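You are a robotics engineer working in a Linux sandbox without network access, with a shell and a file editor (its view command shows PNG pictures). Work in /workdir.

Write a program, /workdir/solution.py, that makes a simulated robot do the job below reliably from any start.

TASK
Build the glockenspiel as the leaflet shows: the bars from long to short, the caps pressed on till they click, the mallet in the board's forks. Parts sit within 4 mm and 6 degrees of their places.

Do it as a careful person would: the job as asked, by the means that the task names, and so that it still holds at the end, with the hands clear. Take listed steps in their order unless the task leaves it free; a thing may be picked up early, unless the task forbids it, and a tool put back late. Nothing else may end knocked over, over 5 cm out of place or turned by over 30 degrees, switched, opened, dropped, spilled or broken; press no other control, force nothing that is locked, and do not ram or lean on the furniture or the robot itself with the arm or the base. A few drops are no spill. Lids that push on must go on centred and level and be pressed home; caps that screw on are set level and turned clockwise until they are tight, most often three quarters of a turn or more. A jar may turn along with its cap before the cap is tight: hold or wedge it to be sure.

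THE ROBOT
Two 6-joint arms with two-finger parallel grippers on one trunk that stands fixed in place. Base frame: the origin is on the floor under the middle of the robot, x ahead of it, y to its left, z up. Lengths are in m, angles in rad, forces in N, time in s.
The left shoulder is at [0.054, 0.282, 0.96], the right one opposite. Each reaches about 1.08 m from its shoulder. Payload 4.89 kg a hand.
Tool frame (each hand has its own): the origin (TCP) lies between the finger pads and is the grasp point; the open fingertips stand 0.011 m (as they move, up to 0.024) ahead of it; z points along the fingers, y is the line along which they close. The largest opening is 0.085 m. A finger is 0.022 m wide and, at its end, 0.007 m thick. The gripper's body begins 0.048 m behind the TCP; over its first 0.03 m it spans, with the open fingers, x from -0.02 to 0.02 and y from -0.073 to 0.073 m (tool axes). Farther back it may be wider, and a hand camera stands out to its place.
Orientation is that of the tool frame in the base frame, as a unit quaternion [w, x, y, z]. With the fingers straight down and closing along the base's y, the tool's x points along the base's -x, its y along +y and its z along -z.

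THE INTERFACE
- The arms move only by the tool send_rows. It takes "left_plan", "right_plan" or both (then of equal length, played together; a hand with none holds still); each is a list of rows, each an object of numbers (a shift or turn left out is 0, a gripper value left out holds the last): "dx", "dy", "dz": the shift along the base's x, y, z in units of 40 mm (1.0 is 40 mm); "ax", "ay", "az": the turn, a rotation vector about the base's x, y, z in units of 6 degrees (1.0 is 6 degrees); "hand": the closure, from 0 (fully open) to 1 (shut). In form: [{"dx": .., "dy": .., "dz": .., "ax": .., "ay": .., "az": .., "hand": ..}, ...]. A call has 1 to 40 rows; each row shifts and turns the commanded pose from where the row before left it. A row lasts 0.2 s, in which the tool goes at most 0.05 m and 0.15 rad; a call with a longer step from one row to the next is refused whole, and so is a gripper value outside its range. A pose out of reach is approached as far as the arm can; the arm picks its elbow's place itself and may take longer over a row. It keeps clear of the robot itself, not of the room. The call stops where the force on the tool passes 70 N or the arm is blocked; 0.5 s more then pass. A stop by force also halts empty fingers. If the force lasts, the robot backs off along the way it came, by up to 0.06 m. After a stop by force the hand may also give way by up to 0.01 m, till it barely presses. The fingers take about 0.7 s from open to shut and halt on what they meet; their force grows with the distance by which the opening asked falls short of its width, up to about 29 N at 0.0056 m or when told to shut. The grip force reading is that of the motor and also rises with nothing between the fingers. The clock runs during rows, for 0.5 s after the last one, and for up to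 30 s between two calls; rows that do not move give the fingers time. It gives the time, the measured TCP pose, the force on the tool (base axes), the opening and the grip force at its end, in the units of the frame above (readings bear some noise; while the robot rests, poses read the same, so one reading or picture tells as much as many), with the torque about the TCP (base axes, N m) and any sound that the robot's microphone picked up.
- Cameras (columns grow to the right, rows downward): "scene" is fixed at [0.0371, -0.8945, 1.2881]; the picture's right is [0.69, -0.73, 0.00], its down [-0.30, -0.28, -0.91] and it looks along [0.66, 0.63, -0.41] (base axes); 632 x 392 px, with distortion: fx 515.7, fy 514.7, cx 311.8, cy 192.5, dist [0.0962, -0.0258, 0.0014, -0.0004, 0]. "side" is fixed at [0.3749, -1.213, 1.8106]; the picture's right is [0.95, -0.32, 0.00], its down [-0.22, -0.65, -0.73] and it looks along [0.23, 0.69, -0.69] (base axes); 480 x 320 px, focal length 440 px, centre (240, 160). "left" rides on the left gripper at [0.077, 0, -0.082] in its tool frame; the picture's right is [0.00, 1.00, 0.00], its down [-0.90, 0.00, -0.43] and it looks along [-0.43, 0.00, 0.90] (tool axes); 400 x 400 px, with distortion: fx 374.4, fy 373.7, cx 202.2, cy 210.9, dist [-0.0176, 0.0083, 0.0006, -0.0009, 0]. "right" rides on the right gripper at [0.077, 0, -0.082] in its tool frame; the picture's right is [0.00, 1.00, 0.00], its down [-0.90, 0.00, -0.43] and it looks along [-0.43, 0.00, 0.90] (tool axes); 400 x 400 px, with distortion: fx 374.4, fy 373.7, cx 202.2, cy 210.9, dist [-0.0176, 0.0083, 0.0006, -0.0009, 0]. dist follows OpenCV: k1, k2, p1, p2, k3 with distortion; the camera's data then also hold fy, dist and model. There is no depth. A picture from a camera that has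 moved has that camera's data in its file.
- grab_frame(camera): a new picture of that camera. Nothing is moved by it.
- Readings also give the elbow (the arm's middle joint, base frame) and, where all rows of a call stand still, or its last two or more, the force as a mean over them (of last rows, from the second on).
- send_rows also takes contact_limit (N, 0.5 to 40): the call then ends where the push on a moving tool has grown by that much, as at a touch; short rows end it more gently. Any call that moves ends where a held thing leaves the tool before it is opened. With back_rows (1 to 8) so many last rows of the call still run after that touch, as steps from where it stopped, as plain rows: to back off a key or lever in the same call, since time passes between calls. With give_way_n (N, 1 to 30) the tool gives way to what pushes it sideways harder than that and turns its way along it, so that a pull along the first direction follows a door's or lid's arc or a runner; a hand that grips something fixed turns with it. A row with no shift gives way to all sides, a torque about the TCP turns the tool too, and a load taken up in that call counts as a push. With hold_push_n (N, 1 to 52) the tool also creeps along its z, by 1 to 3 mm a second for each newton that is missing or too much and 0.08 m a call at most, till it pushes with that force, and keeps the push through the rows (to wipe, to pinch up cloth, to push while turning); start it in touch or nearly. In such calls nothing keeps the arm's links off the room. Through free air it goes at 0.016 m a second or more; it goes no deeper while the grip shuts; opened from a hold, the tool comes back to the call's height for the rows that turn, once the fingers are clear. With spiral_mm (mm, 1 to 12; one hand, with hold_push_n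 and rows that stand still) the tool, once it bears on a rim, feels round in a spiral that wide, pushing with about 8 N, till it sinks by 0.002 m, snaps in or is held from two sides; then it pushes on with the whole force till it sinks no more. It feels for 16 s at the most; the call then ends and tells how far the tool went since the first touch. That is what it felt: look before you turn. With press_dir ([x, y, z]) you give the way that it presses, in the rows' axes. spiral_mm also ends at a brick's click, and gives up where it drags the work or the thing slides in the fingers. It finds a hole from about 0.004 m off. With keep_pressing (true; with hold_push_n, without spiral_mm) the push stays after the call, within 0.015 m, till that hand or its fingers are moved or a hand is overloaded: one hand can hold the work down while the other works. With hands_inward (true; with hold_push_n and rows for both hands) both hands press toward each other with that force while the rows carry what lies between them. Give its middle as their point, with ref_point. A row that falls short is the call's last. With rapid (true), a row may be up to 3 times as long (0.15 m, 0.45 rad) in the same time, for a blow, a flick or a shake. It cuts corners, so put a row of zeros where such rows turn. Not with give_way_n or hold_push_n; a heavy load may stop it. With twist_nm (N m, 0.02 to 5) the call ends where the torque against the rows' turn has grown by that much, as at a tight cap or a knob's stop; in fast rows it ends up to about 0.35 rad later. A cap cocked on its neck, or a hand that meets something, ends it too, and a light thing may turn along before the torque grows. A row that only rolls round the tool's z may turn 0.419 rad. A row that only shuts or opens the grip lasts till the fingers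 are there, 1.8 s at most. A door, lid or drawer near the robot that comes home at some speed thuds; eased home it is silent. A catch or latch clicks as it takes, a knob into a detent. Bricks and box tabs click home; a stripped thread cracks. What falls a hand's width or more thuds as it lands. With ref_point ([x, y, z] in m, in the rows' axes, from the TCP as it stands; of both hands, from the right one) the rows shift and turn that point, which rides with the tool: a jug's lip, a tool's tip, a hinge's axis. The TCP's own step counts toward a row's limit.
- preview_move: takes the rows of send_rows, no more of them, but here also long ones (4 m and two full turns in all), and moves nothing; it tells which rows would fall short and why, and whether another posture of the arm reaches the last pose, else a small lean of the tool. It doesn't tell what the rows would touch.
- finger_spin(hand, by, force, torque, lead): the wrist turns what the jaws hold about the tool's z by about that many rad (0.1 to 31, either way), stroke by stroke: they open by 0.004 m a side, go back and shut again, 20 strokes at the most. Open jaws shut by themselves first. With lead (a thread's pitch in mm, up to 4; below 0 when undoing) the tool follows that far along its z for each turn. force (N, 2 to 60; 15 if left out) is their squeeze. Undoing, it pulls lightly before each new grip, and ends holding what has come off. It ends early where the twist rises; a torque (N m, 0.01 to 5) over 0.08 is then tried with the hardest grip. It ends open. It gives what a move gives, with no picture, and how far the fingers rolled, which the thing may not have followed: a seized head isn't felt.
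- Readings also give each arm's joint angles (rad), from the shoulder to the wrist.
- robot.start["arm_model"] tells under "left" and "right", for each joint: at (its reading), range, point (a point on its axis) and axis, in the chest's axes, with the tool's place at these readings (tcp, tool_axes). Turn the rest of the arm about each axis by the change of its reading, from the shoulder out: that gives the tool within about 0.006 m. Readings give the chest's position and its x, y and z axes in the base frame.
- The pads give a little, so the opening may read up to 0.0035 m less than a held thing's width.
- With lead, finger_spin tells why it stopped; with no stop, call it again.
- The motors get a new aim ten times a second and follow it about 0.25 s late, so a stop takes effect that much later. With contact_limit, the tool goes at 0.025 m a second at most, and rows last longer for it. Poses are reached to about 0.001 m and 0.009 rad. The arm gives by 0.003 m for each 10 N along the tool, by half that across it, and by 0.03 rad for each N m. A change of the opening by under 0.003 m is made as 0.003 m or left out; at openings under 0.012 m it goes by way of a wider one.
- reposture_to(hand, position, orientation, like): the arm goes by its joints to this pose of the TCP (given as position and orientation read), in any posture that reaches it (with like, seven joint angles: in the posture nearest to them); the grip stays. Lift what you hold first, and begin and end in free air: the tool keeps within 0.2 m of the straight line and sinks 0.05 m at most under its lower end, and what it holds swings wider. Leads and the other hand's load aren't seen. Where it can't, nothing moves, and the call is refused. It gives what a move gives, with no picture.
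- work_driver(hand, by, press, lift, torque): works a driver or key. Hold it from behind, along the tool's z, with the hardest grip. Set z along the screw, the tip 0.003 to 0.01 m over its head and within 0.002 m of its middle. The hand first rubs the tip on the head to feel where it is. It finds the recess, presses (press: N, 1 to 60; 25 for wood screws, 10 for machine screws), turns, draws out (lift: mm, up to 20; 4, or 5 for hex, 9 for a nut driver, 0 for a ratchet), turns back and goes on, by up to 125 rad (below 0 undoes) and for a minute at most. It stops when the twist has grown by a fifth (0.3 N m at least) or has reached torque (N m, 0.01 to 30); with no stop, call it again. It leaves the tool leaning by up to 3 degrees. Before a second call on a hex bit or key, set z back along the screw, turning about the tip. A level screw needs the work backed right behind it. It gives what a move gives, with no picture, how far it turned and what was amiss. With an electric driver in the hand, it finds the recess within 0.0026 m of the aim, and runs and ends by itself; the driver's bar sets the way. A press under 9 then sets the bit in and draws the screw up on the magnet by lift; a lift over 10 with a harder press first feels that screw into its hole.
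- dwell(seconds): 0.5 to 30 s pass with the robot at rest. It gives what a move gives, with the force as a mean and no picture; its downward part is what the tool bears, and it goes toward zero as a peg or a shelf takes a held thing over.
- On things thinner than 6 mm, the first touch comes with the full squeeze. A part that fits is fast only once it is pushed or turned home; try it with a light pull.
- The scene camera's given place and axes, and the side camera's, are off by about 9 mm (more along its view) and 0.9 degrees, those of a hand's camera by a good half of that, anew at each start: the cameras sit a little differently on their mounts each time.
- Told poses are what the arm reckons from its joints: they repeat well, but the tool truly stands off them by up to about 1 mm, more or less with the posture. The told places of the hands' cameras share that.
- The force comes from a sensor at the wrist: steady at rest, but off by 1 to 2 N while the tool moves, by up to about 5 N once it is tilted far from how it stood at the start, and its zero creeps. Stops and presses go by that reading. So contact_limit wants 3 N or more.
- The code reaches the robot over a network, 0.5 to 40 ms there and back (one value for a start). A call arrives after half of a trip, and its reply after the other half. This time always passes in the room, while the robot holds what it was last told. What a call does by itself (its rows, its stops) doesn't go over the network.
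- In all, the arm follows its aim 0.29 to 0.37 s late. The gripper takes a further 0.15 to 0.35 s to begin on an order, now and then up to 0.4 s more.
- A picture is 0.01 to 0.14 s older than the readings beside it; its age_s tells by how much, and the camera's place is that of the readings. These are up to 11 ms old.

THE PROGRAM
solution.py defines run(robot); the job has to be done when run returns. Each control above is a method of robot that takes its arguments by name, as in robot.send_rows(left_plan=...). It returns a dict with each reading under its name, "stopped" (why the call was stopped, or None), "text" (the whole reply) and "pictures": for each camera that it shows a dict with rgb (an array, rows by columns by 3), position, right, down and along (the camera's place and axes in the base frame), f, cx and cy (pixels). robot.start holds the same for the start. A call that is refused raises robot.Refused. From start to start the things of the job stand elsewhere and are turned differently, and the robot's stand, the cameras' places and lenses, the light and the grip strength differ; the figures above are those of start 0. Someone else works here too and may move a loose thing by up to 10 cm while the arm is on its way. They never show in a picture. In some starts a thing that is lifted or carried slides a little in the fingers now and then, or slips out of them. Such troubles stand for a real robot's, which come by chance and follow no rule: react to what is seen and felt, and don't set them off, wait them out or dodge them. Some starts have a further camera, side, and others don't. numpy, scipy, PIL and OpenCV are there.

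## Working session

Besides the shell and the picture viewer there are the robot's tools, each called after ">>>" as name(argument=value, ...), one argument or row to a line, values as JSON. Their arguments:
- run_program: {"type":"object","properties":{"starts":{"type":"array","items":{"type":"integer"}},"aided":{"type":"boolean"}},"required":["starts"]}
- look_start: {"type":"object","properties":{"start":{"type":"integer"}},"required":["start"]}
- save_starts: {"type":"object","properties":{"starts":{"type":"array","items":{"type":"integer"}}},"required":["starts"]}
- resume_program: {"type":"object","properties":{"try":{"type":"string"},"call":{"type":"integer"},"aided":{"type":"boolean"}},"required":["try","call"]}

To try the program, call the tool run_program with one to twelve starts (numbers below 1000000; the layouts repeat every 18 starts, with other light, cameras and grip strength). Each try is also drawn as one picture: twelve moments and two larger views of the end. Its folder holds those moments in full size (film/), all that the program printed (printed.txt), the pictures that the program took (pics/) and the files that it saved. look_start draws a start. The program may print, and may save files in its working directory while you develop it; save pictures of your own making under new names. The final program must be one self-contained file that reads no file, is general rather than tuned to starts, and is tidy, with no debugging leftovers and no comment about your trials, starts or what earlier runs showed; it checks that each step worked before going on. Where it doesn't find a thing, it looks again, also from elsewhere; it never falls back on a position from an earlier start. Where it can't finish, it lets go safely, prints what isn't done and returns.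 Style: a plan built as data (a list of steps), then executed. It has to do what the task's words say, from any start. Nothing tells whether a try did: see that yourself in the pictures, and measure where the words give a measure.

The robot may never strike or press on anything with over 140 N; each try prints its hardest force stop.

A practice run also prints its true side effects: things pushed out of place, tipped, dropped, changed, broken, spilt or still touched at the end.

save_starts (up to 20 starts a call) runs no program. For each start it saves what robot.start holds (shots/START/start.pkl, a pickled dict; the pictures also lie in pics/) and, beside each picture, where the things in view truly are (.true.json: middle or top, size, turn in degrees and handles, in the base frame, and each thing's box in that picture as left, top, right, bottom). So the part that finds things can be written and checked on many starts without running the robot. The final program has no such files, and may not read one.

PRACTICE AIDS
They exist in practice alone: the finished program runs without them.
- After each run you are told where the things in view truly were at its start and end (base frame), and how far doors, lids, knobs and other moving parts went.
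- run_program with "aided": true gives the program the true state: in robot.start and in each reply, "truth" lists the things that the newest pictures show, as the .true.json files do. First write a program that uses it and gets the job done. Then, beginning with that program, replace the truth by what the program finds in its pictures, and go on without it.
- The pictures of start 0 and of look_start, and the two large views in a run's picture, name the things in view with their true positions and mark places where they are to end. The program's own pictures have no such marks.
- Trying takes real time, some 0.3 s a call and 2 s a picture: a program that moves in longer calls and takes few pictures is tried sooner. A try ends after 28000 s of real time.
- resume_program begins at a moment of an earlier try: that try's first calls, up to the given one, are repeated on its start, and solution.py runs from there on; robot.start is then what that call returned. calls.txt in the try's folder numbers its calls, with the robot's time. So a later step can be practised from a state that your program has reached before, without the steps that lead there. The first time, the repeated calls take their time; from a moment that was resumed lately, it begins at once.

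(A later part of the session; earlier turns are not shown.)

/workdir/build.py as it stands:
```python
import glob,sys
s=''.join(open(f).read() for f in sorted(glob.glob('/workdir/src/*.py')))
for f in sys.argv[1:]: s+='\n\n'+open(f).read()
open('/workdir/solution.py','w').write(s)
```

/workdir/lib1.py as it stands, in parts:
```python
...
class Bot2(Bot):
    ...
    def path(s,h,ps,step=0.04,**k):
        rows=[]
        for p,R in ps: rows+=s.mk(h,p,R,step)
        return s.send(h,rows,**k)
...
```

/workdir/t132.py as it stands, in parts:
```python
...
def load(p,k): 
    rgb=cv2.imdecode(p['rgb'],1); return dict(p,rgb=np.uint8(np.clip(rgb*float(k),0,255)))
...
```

>>> save_starts(
  starts=[1060,1061,1062,1063,1064,1065,1066,1067,1068,1069,1070,1071,1072,1073,1074,1075,1076,1077,1078,1079],
)

```text
shots/1060: start.pkl, pics/000_scene.true.json, pics/000_right.true.json, pics/000_left.true.json, pics/000_side.true.json
shots/1061: start.pkl, pics/000_scene.true.json, pics/000_right.true.json, pics/000_left.true.json, pics/000_side.true.json
shots/1062: start.pkl, pics/000_scene.true.json, pics/000_right.true.json, pics/000_left.true.json, pics/000_side.true.json
shots/1063: start.pkl, pics/000_scene.true.json, pics/000_right.true.json, pics/000_left.true.json, pics/000_side.true.json
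shots/1064: start.pkl, pics/000_scene.true.json, pics/000_right.true.json, pics/000_left.true.json, pics/000_side.true.json
shots/1065: start.pkl, pics/000_scene.true.json, pics/000_right.true.json, pics/000_left.true.json, pics/000_side.true.json
shots/1066: start.pkl, pics/000_scene.true.json, pics/000_right.true.json, pics/000_left.true.json, pics/000_side.true.json
shots/1067: start.pkl, pics/000_scene.true.json, pics/000_right.true.json, pics/000_left.true.json, pics/000_side.true.json
shots/1068: start.pkl, pics/000_scene.true.json, pics/000_right.true.json, pics/000_left.true.json, pics/000_side.true.json
shots/1069: start.pkl, pics/000_scene.true.json, pics/000_right.true.json, pics/000_left.true.json, pics/000_side.true.json
shots/1070: start.pkl, pics/000_scene.true.json, pics/000_right.true.json, pics/000_left.true.json, pics/000_side.true.json
shots/1071: start.pkl, pics/000_scene.true.json, pics/000_right.true.json, pics/000_left.true.json, pics/000_side.true.json
shots/1072: start.pkl, pics/000_scene.true.json, pics/000_right.true.json, pics/000_left.true.json, pics/000_side.true.json
shots/1073: start.pkl, pics/000_scene.true.json, pics/000_right.true.json, pics/000_left.true.json, pics/000_side.true.json
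shots/1074: start.pkl, pics/000_scene.true.json, pics/000_right.true.json, pics/000_left.true.json, pics/000_side.true.json
shots/1075: start.pkl, pics/000_scene.true.json, pics/000_right.true.json, pics/000_left.true.json, pics/000_side.true.json
shots/1076: start.pkl, pics/000_scene.true.json, pics/000_right.true.json, pics/000_left.true.json, pics/000_side.true.json
shots/1077: start.pkl, pics/000_scene.true.json, pics/000_right.true.json, pics/000_left.true.json, pics/000_side.true.json
shots/1078: start.pkl, pics/000_scene.true.json, pics/000_right.true.json, pics/000_left.true.json, pics/000_side.true.json
shots/1079: start.pkl, pics/000_scene.true.json, pics/000_right.true.json, pics/000_left.true.json, pics/000_side.true.json
```

>>> save_starts(
  starts=[1080,1081,1082,1083,1084,1085,1086,1087,1088,1089,1090,1091,1092,1093,1094,1095,1096,1097,1098,1099],
)

```text
shots/1080: start.pkl, pics/000_scene.true.json, pics/000_right.true.json, pics/000_left.true.json, pics/000_side.true.json
shots/1081: start.pkl, pics/000_scene.true.json, pics/000_right.true.json, pics/000_left.true.json, pics/000_side.true.json
shots/1082: start.pkl, pics/000_scene.true.json, pics/000_right.true.json, pics/000_left.true.json, pics/000_side.true.json
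shots/1083: start.pkl, pics/000_scene.true.json, pics/000_right.true.json, pics/000_left.true.json, pics/000_side.true.json
shots/1084: start.pkl, pics/000_scene.true.json, pics/000_right.true.json, pics/000_left.true.json, pics/000_side.true.json
shots/1085: start.pkl, pics/000_scene.true.json, pics/000_right.true.json, pics/000_left.true.json, pics/000_side.true.json
shots/1086: start.pkl, pics/000_scene.true.json, pics/000_right.true.json, pics/000_left.true.json, pics/000_side.true.json
shots/1087: start.pkl, pics/000_scene.true.json, pics/000_right.true.json, pics/000_left.true.json, pics/000_side.true.json
shots/1088: start.pkl, pics/000_scene.true.json, pics/000_right.true.json, pics/000_left.true.json, pics/000_side.true.json
shots/1089: start.pkl, pics/000_scene.true.json, pics/000_right.true.json, pics/000_left.true.json, pics/000_side.true.json
shots/1090: start.pkl, pics/000_scene.true.json, pics/000_right.true.json, pics/000_left.true.json, pics/000_side.true.json
shots/1091: start.pkl, pics/000_scene.true.json, pics/000_right.true.json, pics/000_left.true.json, pics/000_side.true.json
shots/1092: start.pkl, pics/000_scene.true.json, pics/000_right.true.json, pics/000_left.true.json, pics/000_side.true.json
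shots/1093: start.pkl, pics/000_scene.true.json, pics/000_right.true.json, pics/000_left.true.json, pics/000_side.true.json
shots/1094: start.pkl, pics/000_scene.true.json, pics/000_right.true.json, pics/000_left.true.json, pics/000_side.true.json
shots/1095: start.pkl, pics/000_scene.true.json, pics/000_right.true.json, pics/000_left.true.json, pics/000_side.true.json
shots/1096: start.pkl, pics/000_scene.true.json, pics/000_right.true.json, pics/000_left.true.json, pics/000_side.true.json
shots/1097: start.pkl, pics/000_scene.true.json, pics/000_right.true.json, pics/000_left.true.json, pics/000_side.true.json
shots/1098: start.pkl, pics/000_scene.true.json, pics/000_right.true.json, pics/000_left.true.json, pics/000_side.true.json
shots/1099: start.pkl, pics/000_scene.true.json, pics/000_right.true.json, pics/000_left.true.json, pics/000_side.true.json
```

>>> save_starts(
  starts=[1100,1101,1102,1103,1104,1105,1106,1107,1108,1109,1110,1111,1112,1113,1114,1115,1116,1117,1118,1119],
)

```text
shots/1100: start.pkl, pics/000_scene.true.json, pics/000_right.true.json, pics/000_left.true.json, pics/000_side.true.json
shots/1101: start.pkl, pics/000_scene.true.json, pics/000_right.true.json, pics/000_left.true.json, pics/000_side.true.json
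shots/1102: start.pkl, pics/000_scene.true.json, pics/000_right.true.json, pics/000_left.true.json, pics/000_side.true.json
shots/1103: start.pkl, pics/000_scene.true.json, pics/000_right.true.json, pics/000_left.true.json, pics/000_side.true.json
shots/1104: start.pkl, pics/000_scene.true.json, pics/000_right.true.json, pics/000_left.true.json, pics/000_side.true.json
shots/1105: start.pkl, pics/000_scene.true.json, pics/000_right.true.json, pics/000_left.true.json, pics/000_side.true.json
shots/1106: start.pkl, pics/000_scene.true.json, pics/000_right.true.json, pics/000_left.true.json, pics/000_side.true.json
shots/1107: start.pkl, pics/000_scene.true.json, pics/000_right.true.json, pics/000_left.true.json, pics/000_side.true.json
shots/1108: start.pkl, pics/000_scene.true.json, pics/000_right.true.json, pics/000_left.true.json, pics/000_side.true.json
shots/1109: start.pkl, pics/000_scene.true.json, pics/000_right.true.json, pics/000_left.true.json, pics/000_side.true.json
shots/1110: start.pkl, pics/000_scene.true.json, pics/000_right.true.json, pics/000_left.true.json, pics/000_side.true.json
shots/1111: start.pkl, pics/000_scene.true.json, pics/000_right.true.json, pics/000_left.true.json, pics/000_side.true.json
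shots/1112: start.pkl, pics/000_scene.true.json, pics/000_right.true.json, pics/000_left.true.json, pics/000_side.true.json
shots/1113: start.pkl, pics/000_scene.true.json, pics/000_right.true.json, pics/000_left.true.json, pics/000_side.true.json
shots/1114: start.pkl, pics/000_scene.true.json, pics/000_right.true.json, pics/000_left.true.json, pics/000_side.true.json
shots/1115: start.pkl, pics/000_scene.true.json, pics/000_right.true.json, pics/000_left.true.json, pics/000_side.true.json
shots/1116: start.pkl, pics/000_scene.true.json, pics/000_right.true.json, pics/000_left.true.json, pics/000_side.true.json
shots/1117: start.pkl, pics/000_scene.true.json, pics/000_right.true.json, pics/000_left.true.json, pics/000_side.true.json
shots/1118: start.pkl, pics/000_scene.true.json, pics/000_right.true.json, pics/000_left.true.json, pics/000_side.true.json
shots/1119: start.pkl, pics/000_scene.true.json, pics/000_right.true.json, pics/000_left.true.json, pics/000_side.true.json
```

>>> save_starts(
  starts=[1120,1121,1122,1123,1124,1125,1126,1127,1128,1129,1130,1131,1132,1133,1134,1135,1136,1137,1138,1139],
)

```text
shots/1120: start.pkl, pics/000_scene.true.json, pics/000_right.true.json, pics/000_left.true.json, pics/000_side.true.json
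shots/1121: start.pkl, pics/000_scene.true.json, pics/000_right.true.json, pics/000_left.true.json, pics/000_side.true.json
shots/1122: start.pkl, pics/000_scene.true.json, pics/000_right.true.json, pics/000_left.true.json, pics/000_side.true.json
shots/1123: start.pkl, pics/000_scene.true.json, pics/000_right.true.json, pics/000_left.true.json, pics/000_side.true.json
shots/1124: start.pkl, pics/000_scene.true.json, pics/000_right.true.json, pics/000_left.true.json, pics/000_side.true.json
shots/1125: start.pkl, pics/000_scene.true.json, pics/000_right.true.json, pics/000_left.true.json, pics/000_side.true.json
shots/1126: start.pkl, pics/000_scene.true.json, pics/000_right.true.json, pics/000_left.true.json, pics/000_side.true.json
shots/1127: start.pkl, pics/000_scene.true.json, pics/000_right.true.json, pics/000_left.true.json, pics/000_side.true.json
shots/1128: start.pkl, pics/000_scene.true.json, pics/000_right.true.json, pics/000_left.true.json, pics/000_side.true.json
shots/1129: start.pkl, pics/000_scene.true.json, pics/000_right.true.json, pics/000_left.true.json, pics/000_side.true.json
shots/1130: start.pkl, pics/000_scene.true.json, pics/000_right.true.json, pics/000_left.true.json, pics/000_side.true.json
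shots/1131: start.pkl, pics/000_scene.true.json, pics/000_right.true.json, pics/000_left.true.json, pics/000_side.true.json
shots/1132: start.pkl, pics/000_scene.true.json, pics/000_right.true.json, pics/000_left.true.json, pics/000_side.true.json
shots/1133: start.pkl, pics/000_scene.true.json, pics/000_right.true.json, pics/000_left.true.json, pics/000_side.true.json
shots/1134: start.pkl, pics/000_scene.true.json, pics/000_right.true.json, pics/000_left.true.json, pics/000_side.true.json
shots/1135: start.pkl, pics/000_scene.true.json, pics/000_right.true.json, pics/000_left.true.json, pics/000_side.true.json
shots/1136: start.pkl, pics/000_scene.true.json, pics/000_right.true.json, pics/000_left.true.json, pics/000_side.true.json
shots/1137: start.pkl, pics/000_scene.true.json, pics/000_right.true.json, pics/000_left.true.json, pics/000_side.true.json
shots/1138: start.pkl, pics/000_scene.true.json, pics/000_right.true.json, pics/000_left.true.json, pics/000_side.true.json
shots/1139: start.pkl, pics/000_scene.true.json, pics/000_right.true.json, pics/000_left.true.json, pics/000_side.true.json
```

```bash
cd /workdir && cat > t134.py <<'E'
import glob,json,cv2,numpy as np,pickle,os
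R={}
def stats(d):
    out={}
    for c in('left','right'):
        im=cv2.imread(f'{d}/pics/000_{c}.png')[...,::-1].astype(np.float32)/255
        p=json.load(open(f'{d}/pics/000_{c}.json'))
        top=im[:290]
        g=cv2.cvtColor(im,cv2.COLOR_RGB2GRAY)
        noise=np.median(np.abs(g-cv2.medianBlur(g,3))[:290])/np.median(g[:290])
        px=top.reshape(-1,3); px=px[(px.max(1)<0.96)&(px.min(1)>0.1)]
        sat=np.ptp(px,axis=1)/px.max(1); q=px[sat<np.percentile(sat,40)]
        m=np.median(q/q.mean(1,keepdims=True),0)
        b=cv2.GaussianBlur(g,(0,0),0.8); e1=np.hypot(cv2.Sobel(b,-1,1,0),cv2.Sobel(b,-1,0,1)); b=cv2.GaussianBlur(g,(0,0),2.5); e2=np.hypot(cv2.Sobel(b,-1,1,0),cv2.Sobel(b,-1,0,1))
        out[c]=dict(med=np.median(g[:290]),clip=np.mean(top[...,0]>0.97),noise=np.mean(np.abs(g-cv2.medianBlur(g,3))[:290])/np.median(g[:290]),warm=np.log(m[0]/m[2]),green=np.log(m[1]/np.sqrt(m[0]*m[2])),sharp=np.percentile(e1,99.5)/np.percentile(e2,99.5))
    return out
for d in sorted(glob.glob('shots/1???')): R[int(d[6:])]=stats(d)
O={d[5:]:stats(d) for d in sorted(glob.glob('runs/0[3-6]*_start*')) if os.path.exists(d+'/pics/000_left.png')}
for k,sg in(('med',1),('med',-1),('clip',-1),('noise',-1),('warm',1),('warm',-1),('green',1),('green',-1),('sharp',1)):
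    def top(R,n): return [(a,c[0],round(float(v),3)) for v,a,c in sorted([(R[a][c][k],a,c) for a in R for c in R[a]],key=lambda x:sg*x[0])[:n]]
    print(k,sg,top(R,4),'| run:',[(a.split('start')[1],v) for a,c,v in top(O,3)])
print(O['065_start268'],len(R))
E
python3 t134.py
```

```text
med 1 [(1011, 'r', 0.178), (1097, 'r', 0.188), (1115, 'r', 0.212), (1043, 'r', 0.231)] | run: [('215', 0.194), ('116', 0.217), ('197', 0.236)]
med -1 [(1002, 'r', 0.85), (1060, 'r', 0.811), (1023, 'r', 0.796), (1048, 'r', 0.762)] | run: [('266', 0.765), ('184', 0.727), ('141', 0.719)]
clip -1 [(1002, 'r', 0.386), (1023, 'r', 0.316), (1060, 'r', 0.308), (1098, 'l', 0.307)] | run: [('182', 0.384), ('158', 0.262), ('160', 0.227)]
noise -1 [(1066, 'r', 0.026), (1029, 'l', 0.022), (1043, 'r', 0.022), (1007, 'r', 0.021)] | run: [('197', 0.023), ('123', 0.022), ('233', 0.022)]
warm 1 [(1095, 'l', -0.18), (1088, 'l', -0.158), (1108, 'l', -0.157), (1039, 'l', -0.147)] | run: [('172', -0.18), ('228', -0.15), ('253', -0.14)]
warm -1 [(1085, 'r', 0.412), (1022, 'r', 0.218), (1118, 'l', 0.217), (1135, 'r', 0.217)] | run: [('125', 0.311), ('143', 0.271), ('274', 0.248)]
green 1 [(1097, 'r', -0.114), (1025, 'r', -0.109), (1098, 'r', -0.108), (1115, 'r', -0.108)] | run: [('125', -0.153), ('143', -0.145), ('251', -0.122)]
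green -1 [(1108, 'r', 0.047), (1127, 'r', 0.047), (1079, 'l', 0.046), (1087, 'r', 0.043)] | run: [('209', 0.039), ('209', 0.039), ('209', 0.039)]
sharp 1 [(1033, 'r', 1.505), (1020, 'r', 1.548), (1070, 'r', 1.59), (1093, 'l', 1.597)] | run: [('162', 1.512), ('273', 1.554), ('111', 1.567)]
{'left': {'med': np.float32(0.57476866), 'clip': np.float64(0.22539655172413794), 'noise': np.float32(0.008252825), 'warm': np.float32(0.036598533), 'green': np.float32(0.0039715474), 'sharp': np.float32(1.7395625)}, 'right': {'med': np.float32(0.3633294), 'clip': np.float64(8.620689655172414e-06), 'noise': np.float32(0.008765478), 'warm': np.float32(-0.013059767), 'green': np.float32(0.0054463577), 'sharp': np.float32(1.7834436)}} 140
```

```bash
cd /workdir && python3 build.py d_log.py
```

```text
(no output)
```

>>> run_program(
  starts=[1002,1011,1023,1033,1043,1060,1066,1085,1095,1097,1098,1108],
  aided=false,
)

```text
start 1002: the program ran to its end; ended at 753 s after 468 calls; force stops 0; side effects: none; picture: runs/073_start1002/film.png
truly, at the start (base frame, m): glockenspiel board middle [0.809, -0.048, 0.735], turned 95.0 degrees; red felted rail middle [0.753, -0.268, 0.739], turned 2.0 degrees; green felted rail middle [0.738, -0.308, 0.736], turned 2.0 degrees; red bar middle [0.655, 0.279, 0.734], turned -79.0 degrees; orange bar middle [0.846, 0.213, 0.734], turned -84.0 degrees; yellow bar middle [0.676, 0.171, 0.734], turned -79.0 degrees; green bar middle [0.834, 0.322, 0.734], turned -84.0 degrees; teal bar middle [0.852, 0.158, 0.734], turned -84.0 degrees; blue bar middle [0.644, 0.333, 0.734], turned -79.0 degrees; purple bar middle [0.84, 0.268, 0.734], turned -84.0 degrees; pink bar middle [0.665, 0.225, 0.734], turned -79.0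 degrees; mallet middle [0.589, 0.005, 0.741], turned -91.0 degrees; pin cap middle [0.918, -0.404, 0.726], turned 25.0 degrees; pin cap middle [0.767, -0.402, 0.726], turned -8.0 degrees; pin cap middle [0.651, -0.447, 0.726], turned 152.0 degrees; pin cap middle [0.774, -0.364, 0.726], turned -13.0 degrees
truly, at the end (base frame, m): glockenspiel board middle [0.811, -0.048, 0.735], turned 95.0 degrees; red felted rail middle [0.756, -0.052, 0.748], turned 91.0 degrees; green felted rail middle [0.831, -0.045, 0.745], turned 98.0 degrees; red bar middle [0.803, -0.161, 0.753], turned -86.0 degrees; orange bar middle [0.8, -0.13, 0.753], turned -85.0 degrees; yellow bar middle [0.796, -0.097, 0.753], turned -85.0 degrees; green bar middle [0.795, -0.066, 0.753], turned -85.0 degrees; teal bar middle [0.791, -0.034, 0.753], turned -85.0 degrees; blue bar middle [0.788, -0.001, 0.753], turned -85.0 degrees; purple bar middle [0.786, 0.03, 0.753], turned -85.0 degrees; pink bar middle [0.783, 0.063, 0.753], turned -85.0 degrees; mallet middle [0.905, -0.04, 0.746], turned 95.0 degrees; pin cap middle [0.755, -0.004, 0.763], turned 121.0 degrees; pin cap middle [0.757, -0.1, 0.763], turned 57.0 degrees; pin cap middle [0.754, 0.028, 0.763], turned -114.0 degrees; pin cap middle [0.758, -0.132, 0.763], turned 7.0 degrees

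start 1011: the program ran to its end; ended at 779 s after 492 calls; force stops 0; side effects: none; picture: runs/073_start1011/film.png
truly, at the start (base frame, m): glockenspiel board middle [0.876, 0.009, 0.735], turned -96.0 degrees; red felted rail middle [0.829, -0.195, 0.739], turned -2.0 degrees; green felted rail middle [0.829, -0.28, 0.736], turned -3.0 degrees; red bar middle [0.722, 0.372, 0.734], turned -91.0 degrees; orange bar middle [0.936, 0.301, 0.734], turned -82.0 degrees; yellow bar middle [0.721, 0.262, 0.734], turned -91.0 degrees; green bar middle [0.92, 0.409, 0.734], turned -82.0 degrees; teal bar middle [0.944, 0.246, 0.734], turned -82.0 degrees; blue bar middle [0.723, 0.427, 0.734], turned -91.0 degrees; purple bar middle [0.928, 0.355, 0.734], turned -82.0 degrees; pink bar middle [0.722, 0.317, 0.734], turned -91.0 degrees; mallet middle [0.641, -0.063, 0.741], turned -92.0 degrees; pin cap middle [0.826, -0.364, 0.726], turned -106.0 degrees; pin cap middle [0.68, -0.343, 0.726], turned -58.0 degrees; pin cap middle [0.632, -0.232, 0.726], turned 86.0 degrees; pin cap middle [0.717, -0.36, 0.726], turned 79.0 degrees
truly, at the end (base frame, m): glockenspiel board middle [0.877, 0.009, 0.735], turned -96.0 degrees; red felted rail middle [0.933, 0.004, 0.748], turned 81.0 degrees; green felted rail middle [0.858, 0.011, 0.745], turned 88.0 degrees; red bar middle [0.907, 0.119, 0.753], turned -96.0 degrees; orange bar middle [0.904, 0.088, 0.753], turned -95.0 degrees; yellow bar middle [0.901, 0.055, 0.753], turned -96.0 degrees; green bar middle [0.898, 0.024, 0.753], turned -96.0 degrees; teal bar middle [0.894, -0.008, 0.753], turned -96.0 degrees; blue bar middle [0.891, -0.04, 0.753], turned -96.0 degrees; purple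 bar middle [0.888, -0.071, 0.753], turned -96.0 degrees; pink bar middle [0.884, -0.104, 0.753], turned -96.0 degrees; mallet middle [0.782, 0.019, 0.746], turned -95.0 degrees; pin cap middle [0.936, 0.02, 0.763], turned -67.0 degrees; pin cap middle [0.921, -0.075, 0.763], turned -19.0 degrees; pin cap middle [0.941, 0.051, 0.763], turned 82.0 degrees; pin cap middle [0.926, -0.044, 0.763], turned 118.0 degrees

start 1023: the program ran to its end; ended at 1025 s after 626 calls; force stops 0; side effects: none; picture: runs/073_start1023/film.png
truly, at the start (base frame, m): glockenspiel board middle [0.882, -0.096, 0.735], turned -105.0 degrees; red felted rail middle [0.805, -0.323, 0.739], turned -2.0 degrees; green felted rail middle [0.849, -0.373, 0.736], turned 2.0 degrees; red bar middle [0.73, 0.285, 0.734], turned -96.0 degrees; orange bar middle [0.908, 0.211, 0.734], turned -108.0 degrees; yellow bar middle [0.719, 0.175, 0.734], turned -96.0 degrees; green bar middle [0.943, 0.316, 0.734], turned -108.0 degrees; teal bar middle [0.891, 0.159, 0.734], turned -108.0 degrees; blue bar middle [0.735, 0.34, 0.734], turned -96.0 degrees; purple bar middle [0.926, 0.264, 0.734], turned -108.0 degrees; pink bar middle [0.725, 0.23, 0.734], turned -96.0 degrees; mallet middle [0.676, -0.18, 0.741], turned -98.0 degrees; pin cap middle [0.696, -0.417, 0.726], turned -54.0 degrees; pin cap middle [0.653, -0.375, 0.726], turned -25.0 degrees; pin cap middle [0.729, -0.471, 0.726], turned 100.0 degrees; pin cap middle [0.633, -0.318, 0.726], turned 139.0 degrees
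truly, at the end (base frame, m): glockenspiel board middle [0.882, -0.096, 0.735], turned -105.0 degrees; red felted rail middle [0.936, -0.111, 0.748], turned 72.0 degrees; green felted rail middle [0.863, -0.091, 0.745], turned 78.0 degrees; red bar middle [0.93, 0.008, 0.753], turned -105.0 degrees; orange bar middle [0.921, -0.023, 0.753], turned -105.0 degrees; yellow bar middle [0.913, -0.054, 0.753], turned -106.0 degrees; green bar middle [0.905, -0.085, 0.753], turned -106.0 degrees; teal bar middle [0.896, -0.116, 0.753], turned -105.0 degrees; blue bar middle [0.888, -0.146, 0.753], turned -106.0 degrees; purple bar middle [0.88, -0.177, 0.753], turned -106.0 degrees; pink bar middle [0.871, -0.208, 0.753], turned -106.0 degrees; mallet middle [0.791, -0.071, 0.746], turned -105.0 degrees; pin cap middle [0.921, -0.157, 0.763], turned -10.0 degrees; pin cap middle [0.941, -0.096, 0.763], turned 34.0 degrees; pin cap middle [0.911, -0.187, 0.763], turned 89.0 degrees; pin cap middle [0.961, -0.035, 0.763], turned 169.0 degrees
Trying to fit the yellow bar: the yellow bar didn't come up as it should.
Trying to fit the blue bar: it slipped out of the fingers.
Trying to fit the purple bar's cap: it slipped out of the fingers.

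start 1033: the program ran to its end; ended at 5617 s after 2932 calls; force stops 0; side effects: none; picture: runs/073_start1033/film.png
truly, at the start (base frame, m): glockenspiel board middle [0.791, -0.004, 0.735], turned -91.0 degrees; red felted rail middle [0.736, -0.21, 0.739], turned 2.0 degrees; green felted rail middle [0.765, -0.262, 0.736], turned 0.0 degrees; red bar middle [0.678, 0.302, 0.734], turned -87.0 degrees; orange bar middle [0.856, 0.303, 0.734], turned -89.0 degrees; yellow bar middle [0.684, 0.192, 0.734], turned -87.0 degrees; green bar middle [0.853, 0.413, 0.734], turned -89.0 degrees; teal bar middle [0.857, 0.248, 0.734], turned -89.0 degrees; blue bar middle [0.675, 0.357, 0.734], turned -87.0 degrees; purple bar middle [0.854, 0.358, 0.734], turned -89.0 degrees; pink bar middle [0.681, 0.247, 0.734], turned -87.0 degrees; mallet middle [0.594, 0.025, 0.741], turned -95.0 degrees; pin cap middle [0.784, -0.342, 0.726], turned 5.0 degrees; pin cap middle [0.635, -0.348, 0.726], turned -167.0 degrees; pin cap middle [0.878, -0.314, 0.726], turned -30.0 degrees; pin cap middle [0.953, -0.25, 0.726], turned -89.0 degrees
truly, at the end (base frame, m): glockenspiel board middle [0.792, -0.004, 0.735], turned -91.0 degrees; red felted rail middle [0.848, -0.005, 0.748], turned 86.0 degrees; green felted rail middle [0.772, -0.003, 0.745], turned 92.0 degrees; red bar middle [0.813, 0.108, 0.753], turned -91.0 degrees; orange bar middle [0.812, 0.076, 0.753], turned -91.0 degrees; yellow bar middle [0.812, 0.044, 0.753], turned -91.0 degrees; green bar middle [0.811, 0.012, 0.753], turned -91.0 degrees; teal bar middle [0.811, -0.02, 0.753], turned -91.0 degrees; blue bar middle [0.81, -0.052, 0.753], turned -91.0 degrees; purple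 bar middle [0.809, -0.084, 0.753], turned -91.0 degrees; pink bar middle [0.809, -0.116, 0.753], turned -91.0 degrees; mallet middle [0.594, 0.025, 0.741], turned -95.0 degrees; pin cap middle [0.845, -0.053, 0.763], turned 49.0 degrees; pin cap middle [0.842, -0.085, 0.763], turned -123.0 degrees; pin cap middle [0.849, 0.011, 0.763], turned 14.0 degrees; pin cap middle [0.852, 0.043, 0.763], turned -45.0 degrees
Trying to fit the yellow bar's cap: it slipped out of the fingers.
Leaving a cap for later: the pink bar's cap is nowhere to be seen.
Trying to fit the pink bar's cap: the pink bar's cap is nowhere to be seen.
Leaving a cap for later: the pink bar's cap is nowhere to be seen.
Trying to fit the pink bar's cap: the pink bar's cap is nowhere to be seen.
Leaving a cap for later: the pink bar's cap is nowhere to be seen.
Trying to fit the pink bar's cap: the pink bar's cap is nowhere to be seen.
Leaving a cap for later: the pink bar's cap is nowhere to be seen.
Trying to fit the pink bar's cap: the pink bar's cap is nowhere to be seen.
Leaving a cap for later: the pink bar's cap is nowhere to be seen.
Trying to fit the pink bar's cap: the pink bar's cap is nowhere to be seen.
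Leaving a cap for later: the pink bar's cap is nowhere to be seen.
Trying to fit the pink bar's cap: the pink bar's cap is nowhere to be seen.
Leaving a cap for later: the pink bar's cap is nowhere to be seen.
Trying to fit the pink bar's cap: the pink bar's cap is nowhere to be seen.
Not done: fit the pink bar's cap; press the pink bar's cap home; fit the mallet; check the instrument

start 1043: the program ran to its end; ended at 749 s after 493 calls; force stops 0; side effects: none; picture: runs/073_start1043/film.png
truly, at the start (base frame, m): glockenspiel board middle [0.66, 0.467, 0.735], turned -38.0 degrees; red felted rail middle [0.826, 0.32, 0.739], turned 47.0 degrees; green felted rail middle [0.831, 0.216, 0.736], turned 39.0 degrees; red bar middle [0.315, 0.621, 0.734], turned -46.0 degrees; orange bar middle [0.498, 0.72, 0.734], turned -51.0 degrees; yellow bar middle [0.391, 0.542, 0.734], turned -46.0 degrees; green bar middle [0.429, 0.806, 0.734], turned -51.0 degrees; teal bar middle [0.532, 0.677, 0.734], turned -51.0 degrees; blue bar middle [0.277, 0.661, 0.734], turned -46.0 degrees; purple bar middle [0.464, 0.763, 0.734], turned -51.0 degrees; pink bar middle [0.353, 0.582, 0.734], turned -46.0 degrees; mallet middle [0.524, 0.318, 0.741], turned -41.0 degrees; pin cap middle [0.718, 0.177, 0.726], turned -164.0 degrees; pin cap middle [0.676, 0.215, 0.726], turned 158.0 degrees; pin cap middle [0.943, 0.163, 0.726], turned -171.0 degrees; pin cap middle [0.83, 0.015, 0.726], turned 132.0 degrees
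truly, at the end (base frame, m): glockenspiel board middle [0.662, 0.467, 0.735], turned -38.0 degrees; red felted rail middle [0.696, 0.511, 0.748], turned -41.0 degrees; green felted rail middle [0.65, 0.451, 0.745], turned -34.0 degrees; red bar middle [0.584, 0.55, 0.753], turned -38.0 degrees; orange bar middle [0.61, 0.53, 0.753], turned -38.0 degrees; yellow bar middle [0.635, 0.511, 0.753], turned -38.0 degrees; green bar middle [0.66, 0.491, 0.753], turned -38.0 degrees; teal bar middle [0.686, 0.472, 0.753], turned -38.0 degrees; blue bar middle [0.711, 0.452, 0.753], turned -38.0 degrees; purple bar middle [0.737, 0.432, 0.753], turned -38.0 degrees; pink bar middle [0.762, 0.413, 0.753], turned -38.0 degrees; mallet middle [0.604, 0.392, 0.746], turned -38.0 degrees; pin cap middle [0.636, 0.563, 0.763], turned -172.0 degrees; pin cap middle [0.612, 0.585, 0.763], turned 166.0 degrees; pin cap middle [0.732, 0.479, 0.763], turned -179.0 degrees; pin cap middle [0.781, 0.437, 0.763], turned 123.0 degrees
Trying to fit the pink bar's cap: the fingers didn't shut on the pink bar's cap.

start 1060: the program ran to its end; ended at 706 s after 468 calls; force stops 0; side effects: none; picture: runs/073_start1060/film.png
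truly, at the start (base frame, m): glockenspiel board middle [0.777, -0.079, 0.735], turned -91.0 degrees; red felted rail middle [0.766, -0.26, 0.739], turned 0.0 degrees; green felted rail middle [0.777, -0.297, 0.736], turned 0.0 degrees; red bar middle [0.666, 0.275, 0.734], turned -90.0 degrees; orange bar middle [0.869, 0.257, 0.734], turned -117.0 degrees; yellow bar middle [0.665, 0.165, 0.734], turned -90.0 degrees; green bar middle [0.918, 0.355, 0.734], turned -117.0 degrees; teal bar middle [0.844, 0.207, 0.734], turned -117.0 degrees; blue bar middle [0.667, 0.33, 0.734], turned -90.0 degrees; purple bar middle [0.893, 0.306, 0.734], turned -117.0 degrees; pink bar middle [0.666, 0.22, 0.734], turned -90.0 degrees; mallet middle [0.609, -0.029, 0.741], turned -84.0 degrees; pin cap middle [0.786, -0.355, 0.726], turned -26.0 degrees; pin cap middle [0.983, -0.326, 0.726], turned -72.0 degrees; pin cap middle [0.953, -0.086, 0.726], turned 126.0 degrees; pin cap middle [0.731, -0.433, 0.726], turned 84.0 degrees
truly, at the end (base frame, m): glockenspiel board middle [0.778, -0.078, 0.735], turned -91.0 degrees; red felted rail middle [0.834, -0.079, 0.748], turned 86.0 degrees; green felted rail middle [0.758, -0.077, 0.745], turned 92.0 degrees; red bar middle [0.799, 0.034, 0.753], turned -91.0 degrees; orange bar middle [0.798, 0.003, 0.753], turned -91.0 degrees; yellow bar middle [0.798, -0.029, 0.753], turned -91.0 degrees; green bar middle [0.797, -0.062, 0.753], turned -91.0 degrees; teal bar middle [0.796, -0.093, 0.753], turned -91.0 degrees; blue bar middle [0.796, -0.125, 0.753], turned -91.0 degrees; purple bar middle [0.795, -0.158, 0.753], turned -91.0 degrees; pink bar middle [0.794, -0.19, 0.753], turned -91.0 degrees; mallet middle [0.683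, -0.076, 0.746], turned -91.0 degrees; pin cap middle [0.838, -0.031, 0.763], turned 18.0 degrees; pin cap middle [0.835, -0.063, 0.763], turned -28.0 degrees; pin cap middle [0.843, 0.033, 0.763], turned 94.0 degrees; pin cap middle [0.828, -0.159, 0.763], turned 143.0 degrees

start 1066: the program ran to its end; ended at 795 s after 508 calls; force stops 0; side effects: none; picture: runs/073_start1066/film.png
truly, at the start (base frame, m): glockenspiel board middle [0.856, -0.088, 0.735], turned 90.0 degrees; red felted rail middle [0.821, -0.284, 0.739], turned 2.0 degrees; green felted rail middle [0.965, -0.393, 0.736], turned -1.0 degrees; red bar middle [0.732, 0.267, 0.734], turned -90.0 degrees; orange bar middle [0.924, 0.18, 0.734], turned -109.0 degrees; yellow bar middle [0.731, 0.157, 0.734], turned -90.0 degrees; green bar middle [0.96, 0.284, 0.734], turned -109.0 degrees; teal bar middle [0.906, 0.128, 0.734], turned -109.0 degrees; blue bar middle [0.732, 0.322, 0.734], turned -90.0 degrees; purple bar middle [0.942, 0.232, 0.734], turned -109.0 degrees; pink bar middle [0.731, 0.212, 0.734], turned -90.0 degrees; mallet middle [0.679, -0.019, 0.741], turned -74.0 degrees; pin cap middle [0.668, -0.334, 0.726], turned -75.0 degrees; pin cap middle [0.789, -0.383, 0.726], turned -106.0 degrees; pin cap middle [0.832, -0.428, 0.726], turned 32.0 degrees; pin cap middle [0.694, -0.187, 0.726], turned -60.0 degrees
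truly, at the end (base frame, m): glockenspiel board middle [0.857, -0.088, 0.735], turned 90.0 degrees; red felted rail middle [0.803, -0.088, 0.748], turned 87.0 degrees; green felted rail middle [0.878, -0.088, 0.745], turned 94.0 degrees; red bar middle [0.84, -0.202, 0.753], turned -90.0 degrees; orange bar middle [0.839, -0.169, 0.753], turned -89.0 degrees; yellow bar middle [0.839, -0.138, 0.753], turned -90.0 degrees; green bar middle [0.839, -0.105, 0.753], turned -90.0 degrees; teal bar middle [0.839, -0.073, 0.753], turned -90.0 degrees; blue bar middle [0.839, -0.042, 0.753], turned -90.0 degrees; purple bar middle [0.838, -0.009, 0.753], turned -90.0 degrees; pink bar middle [0.838, 0.024, 0.753], turned -89.0 degrees; mallet middle [0.952, -0.088, 0.746], turned 90.0 degrees; pin cap middle [0.798, -0.168, 0.763], turned -31.0 degrees; pin cap middle [0.8, -0.136, 0.763], turned -61.0 degrees; pin cap middle [0.803, -0.072, 0.763], turned 122.0 degrees; pin cap middle [0.797, -0.2, 0.763], turned -45.0 degrees
Trying to fit the orange bar's cap: the fingers didn't shut on the orange bar's cap.

start 1085: the program ran to its end; ended at 924 s after 574 calls; force stops 0; side effects: none; picture: runs/073_start1085/film.png
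truly, at the start (base frame, m): glockenspiel board middle [0.79, -0.095, 0.735], turned -96.0 degrees; red felted rail middle [0.743, -0.314, 0.739], turned 0.0 degrees; green felted rail middle [0.728, -0.385, 0.736], turned 0.0 degrees; red bar middle [0.66, 0.23, 0.734], turned -88.0 degrees; orange bar middle [0.91, 0.205, 0.734], turned -123.0 degrees; yellow bar middle [0.664, 0.121, 0.734], turned -88.0 degrees; green bar middle [0.969, 0.297, 0.734], turned -123.0 degrees; teal bar middle [0.88, 0.159, 0.734], turned -123.0 degrees; blue bar middle [0.658, 0.285, 0.734], turned -88.0 degrees; purple bar middle [0.939, 0.251, 0.734], turned -123.0 degrees; pink bar middle [0.662, 0.175, 0.734], turned -88.0 degrees; mallet middle [0.608, -0.099, 0.741], turned -99.0 degrees; pin cap middle [0.567, -0.325, 0.726], turned -17.0 degrees; pin cap middle [0.92, -0.48, 0.726], turned 178.0 degrees; pin cap middle [0.94, -0.301, 0.726], turned 146.0 degrees; pin cap middle [0.779, -0.484, 0.726], turned 89.0 degrees
truly, at the end (base frame, m): glockenspiel board middle [0.792, -0.095, 0.735], turned -96.0 degrees; red felted rail middle [0.848, -0.1, 0.748], turned 81.0 degrees; green felted rail middle [0.772, -0.092, 0.745], turned 88.0 degrees; red bar middle [0.821, 0.016, 0.753], turned -96.0 degrees; orange bar middle [0.818, -0.017, 0.753], turned -96.0 degrees; yellow bar middle [0.815, -0.047, 0.753], turned -96.0 degrees; green bar middle [0.812, -0.08, 0.753], turned -96.0 degrees; teal bar middle [0.809, -0.111, 0.753], turned -96.0 degrees; blue bar middle [0.806, -0.143, 0.753], turned -96.0 degrees; purple bar middle [0.802, -0.175, 0.753], turned -96.0 degrees; pink bar middle [0.799, -0.208, 0.753], turned -96.0 degrees; mallet middle [0.698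, -0.085, 0.746], turned -96.0 degrees; pin cap middle [0.85, -0.084, 0.763], turned 22.0 degrees; pin cap middle [0.845, -0.115, 0.763], turned -128.0 degrees; pin cap middle [0.861, -0.021, 0.763], turned -174.0 degrees; pin cap middle [0.84, -0.147, 0.763], turned 144.0 degrees
Trying to fit the pink bar: the pink bar doesn't lie in the hand as it should.

start 1095: the program ran to its end; ended at 800 s after 494 calls; force stops 0; side effects: none; picture: runs/073_start1095/film.png
truly, at the start (base frame, m): glockenspiel board middle [0.882, -0.096, 0.735], turned -105.0 degrees; red felted rail middle [0.805, -0.323, 0.739], turned -2.0 degrees; green felted rail middle [0.849, -0.373, 0.736], turned 2.0 degrees; red bar middle [0.73, 0.285, 0.734], turned -96.0 degrees; orange bar middle [0.908, 0.211, 0.734], turned -108.0 degrees; yellow bar middle [0.719, 0.175, 0.734], turned -96.0 degrees; green bar middle [0.943, 0.316, 0.734], turned -108.0 degrees; teal bar middle [0.891, 0.159, 0.734], turned -108.0 degrees; blue bar middle [0.735, 0.34, 0.734], turned -96.0 degrees; purple bar middle [0.926, 0.264, 0.734], turned -108.0 degrees; pink bar middle [0.725, 0.23, 0.734], turned -96.0 degrees; mallet middle [0.676, -0.18, 0.741], turned -98.0 degrees; pin cap middle [0.696, -0.417, 0.726], turned -54.0 degrees; pin cap middle [0.653, -0.375, 0.726], turned -25.0 degrees; pin cap middle [0.729, -0.471, 0.726], turned 100.0 degrees; pin cap middle [0.633, -0.318, 0.726], turned 139.0 degrees
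truly, at the end (base frame, m): glockenspiel board middle [0.884, -0.095, 0.735], turned -105.0 degrees; red felted rail middle [0.938, -0.11, 0.748], turned 72.0 degrees; green felted rail middle [0.865, -0.09, 0.745], turned 78.0 degrees; red bar middle [0.931, 0.008, 0.753], turned -105.0 degrees; orange bar middle [0.923, -0.022, 0.753], turned -106.0 degrees; yellow bar middle [0.915, -0.054, 0.753], turned -106.0 degrees; green bar middle [0.906, -0.084, 0.753], turned -106.0 degrees; teal bar middle [0.897, -0.115, 0.753], turned -106.0 degrees; blue bar middle [0.889, -0.146, 0.753], turned -106.0 degrees; purple bar middle [0.881, -0.177, 0.753], turned -106.0 degrees; pink bar middle [0.872, -0.208, 0.753], turned -106.0 degrees; mallet middle [0.793, -0.071, 0.746], turned -105.0 degrees; pin cap middle [0.923, -0.156, 0.763], turned -9.0 degrees; pin cap middle [0.943, -0.095, 0.763], turned 22.0 degrees; pin cap middle [0.913, -0.186, 0.763], turned 175.0 degrees; pin cap middle [0.964, -0.034, 0.765], turned 168.0 degrees

start 1097: the program ran to its end; ended at 810 s after 549 calls; force stops 0; side effects: none; picture: runs/073_start1097/film.png
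truly, at the start (base frame, m): glockenspiel board middle [0.66, 0.467, 0.735], turned -38.0 degrees; red felted rail middle [0.826, 0.32, 0.739], turned 47.0 degrees; green felted rail middle [0.831, 0.216, 0.736], turned 39.0 degrees; red bar middle [0.315, 0.621, 0.734], turned -46.0 degrees; orange bar middle [0.498, 0.72, 0.734], turned -51.0 degrees; yellow bar middle [0.391, 0.542, 0.734], turned -46.0 degrees; green bar middle [0.429, 0.806, 0.734], turned -51.0 degrees; teal bar middle [0.532, 0.677, 0.734], turned -51.0 degrees; blue bar middle [0.277, 0.661, 0.734], turned -46.0 degrees; purple bar middle [0.464, 0.763, 0.734], turned -51.0 degrees; pink bar middle [0.353, 0.582, 0.734], turned -46.0 degrees; mallet middle [0.524, 0.318, 0.741], turned -41.0 degrees; pin cap middle [0.718, 0.177, 0.726], turned -164.0 degrees; pin cap middle [0.676, 0.215, 0.726], turned 158.0 degrees; pin cap middle [0.943, 0.163, 0.726], turned -171.0 degrees; pin cap middle [0.83, 0.015, 0.726], turned 132.0 degrees
truly, at the end (base frame, m): glockenspiel board middle [0.661, 0.467, 0.735], turned -38.0 degrees; red felted rail middle [0.694, 0.512, 0.748], turned -41.0 degrees; green felted rail middle [0.648, 0.453, 0.745], turned -35.0 degrees; red bar middle [0.583, 0.551, 0.753], turned -38.0 degrees; orange bar middle [0.608, 0.532, 0.753], turned -38.0 degrees; yellow bar middle [0.634, 0.511, 0.753], turned -38.0 degrees; green bar middle [0.659, 0.492, 0.753], turned -38.0 degrees; teal bar middle [0.683, 0.473, 0.753], turned -38.0 degrees; blue bar middle [0.709, 0.453, 0.753], turned -38.0 degrees; purple bar middle [0.734, 0.433, 0.753], turned -38.0 degrees; pink bar middle [0.76, 0.413, 0.753], turned -38.0 degrees; mallet middle [0.603, 0.393, 0.746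], turned -38.0 degrees; pin cap middle [0.634, 0.565, 0.763], turned -172.0 degrees; pin cap middle [0.61, 0.586, 0.763], turned 166.0 degrees; pin cap middle [0.73, 0.48, 0.763], turned -163.0 degrees; pin cap middle [0.778, 0.437, 0.763], turned 136.0 degrees

start 1098: the program ran to its end; ended at 747 s after 489 calls; force stops 0; side effects: none; picture: runs/073_start1098/film.png
truly, at the start (base frame, m): glockenspiel board middle [0.827, -0.09, 0.735], turned -93.0 degrees; red felted rail middle [0.769, -0.329, 0.739], turned -178.0 degrees; green felted rail middle [0.881, -0.572, 0.736], turned -76.0 degrees; red bar middle [0.717, 0.245, 0.734], turned -98.0 degrees; orange bar middle [0.97, 0.206, 0.734], turned -90.0 degrees; yellow bar middle [0.701, 0.136, 0.734], turned -98.0 degrees; green bar middle [0.97, 0.316, 0.734], turned -90.0 degrees; teal bar middle [0.97, 0.151, 0.734], turned -90.0 degrees; blue bar middle [0.725, 0.299, 0.734], turned -98.0 degrees; purple bar middle [0.97, 0.261, 0.734], turned -90.0 degrees; pink bar middle [0.709, 0.19, 0.734], turned -98.0 degrees; mallet middle [0.662, -0.013, 0.741], turned -96.0 degrees; pin cap middle [0.677, -0.386, 0.726], turned -179.0 degrees; pin cap middle [0.758, -0.42, 0.726], turned -43.0 degrees; pin cap middle [0.813, -0.366, 0.726], turned -170.0 degrees; pin cap middle [0.723, -0.387, 0.726], turned 35.0 degrees
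truly, at the end (base frame, m): glockenspiel board middle [0.828, -0.088, 0.735], turned -93.0 degrees; red felted rail middle [0.884, -0.091, 0.748], turned -97.0 degrees; green felted rail middle [0.809, -0.087, 0.745], turned 90.0 degrees; red bar middle [0.854, 0.024, 0.753], turned -93.0 degrees; orange bar middle [0.852, -0.008, 0.753], turned -93.0 degrees; yellow bar middle [0.85, -0.041, 0.753], turned -93.0 degrees; green bar middle [0.848, -0.072, 0.753], turned -93.0 degrees; teal bar middle [0.846, -0.104, 0.753], turned -94.0 degrees; blue bar middle [0.844, -0.136, 0.753], turned -93.0 degrees; purple bar middle [0.843, -0.169, 0.753], turned -93.0 degrees; pink bar middle [0.841, -0.201, 0.753], turned -93.0 degrees; mallet middle [0.734, -0.082, 0.746], turned -93.0 degrees; pin cap middle [0.875, -0.17, 0.763], turned -123.0 degrees; pin cap middle [0.879, -0.139, 0.763], turned 14.0 degrees; pin cap middle [0.89, -0.043, 0.763], turned -128.0 degrees; pin cap middle [0.886, -0.075, 0.763], turned 91.0 degrees

start 1108: the program ran to its end; ended at 730 s after 476 calls; force stops 0; side effects: none; picture: runs/073_start1108/film.png
truly, at the start (base frame, m): glockenspiel board middle [0.803, -0.112, 0.735], turned -92.0 degrees; red felted rail middle [0.78, -0.318, 0.739], turned 2.0 degrees; green felted rail middle [0.715, -0.392, 0.736], turned 3.0 degrees; red bar middle [0.668, 0.207, 0.734], turned -88.0 degrees; orange bar middle [0.879, 0.198, 0.734], turned -111.0 degrees; yellow bar middle [0.671, 0.097, 0.734], turned -88.0 degrees; green bar middle [0.919, 0.3, 0.734], turned -111.0 degrees; teal bar middle [0.859, 0.147, 0.734], turned -111.0 degrees; blue bar middle [0.666, 0.262, 0.734], turned -88.0 degrees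; purple bar middle [0.899, 0.249, 0.734], turned -111.0 degrees; pink bar middle [0.669, 0.152, 0.734], turned -88.0 degrees; mallet middle [0.61, -0.083, 0.741], turned -91.0 degrees; pin cap middle [0.651, -0.23, 0.726], turned 166.0 degrees; pin cap middle [0.604, -0.236, 0.726], turned 96.0 degrees; pin cap middle [0.905, -0.389, 0.726], turned 164.0 degrees; pin cap middle [0.595, -0.299, 0.726], turned 177.0 degrees
truly, at the end (base frame, m): glockenspiel board middle [0.805, -0.112, 0.735], turned -92.0 degrees; red felted rail middle [0.861, -0.113, 0.748], turned 85.0 degrees; green felted rail middle [0.786, -0.11, 0.745], turned 92.0 degrees; red bar middle [0.827, 0.002, 0.753], turned -92.0 degrees; orange bar middle [0.827, -0.032, 0.753], turned -92.0 degrees; yellow bar middle [0.825, -0.063, 0.753], turned -92.0 degrees; green bar middle [0.824, -0.095, 0.753], turned -92.0 degrees; teal bar middle [0.823, -0.127, 0.753], turned -92.0 degrees; blue bar middle [0.822, -0.159, 0.753], turned -92.0 degrees; purple bar middle [0.821, -0.191, 0.753], turned -92.0 degrees; pink bar middle [0.82, -0.223, 0.753], turned -92.0 degrees; mallet middle [0.71, -0.108, 0.746], turned -91.0 degrees; pin cap middle [0.871, -0.001, 0.763], turned 149.0 degrees; pin cap middle [0.868, -0.033, 0.763], turned 140.0 degrees; pin cap middle [0.865, -0.065, 0.763], turned -152.0 degrees; pin cap middle [0.859, -0.129, 0.763], turned -140.0 degrees
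```

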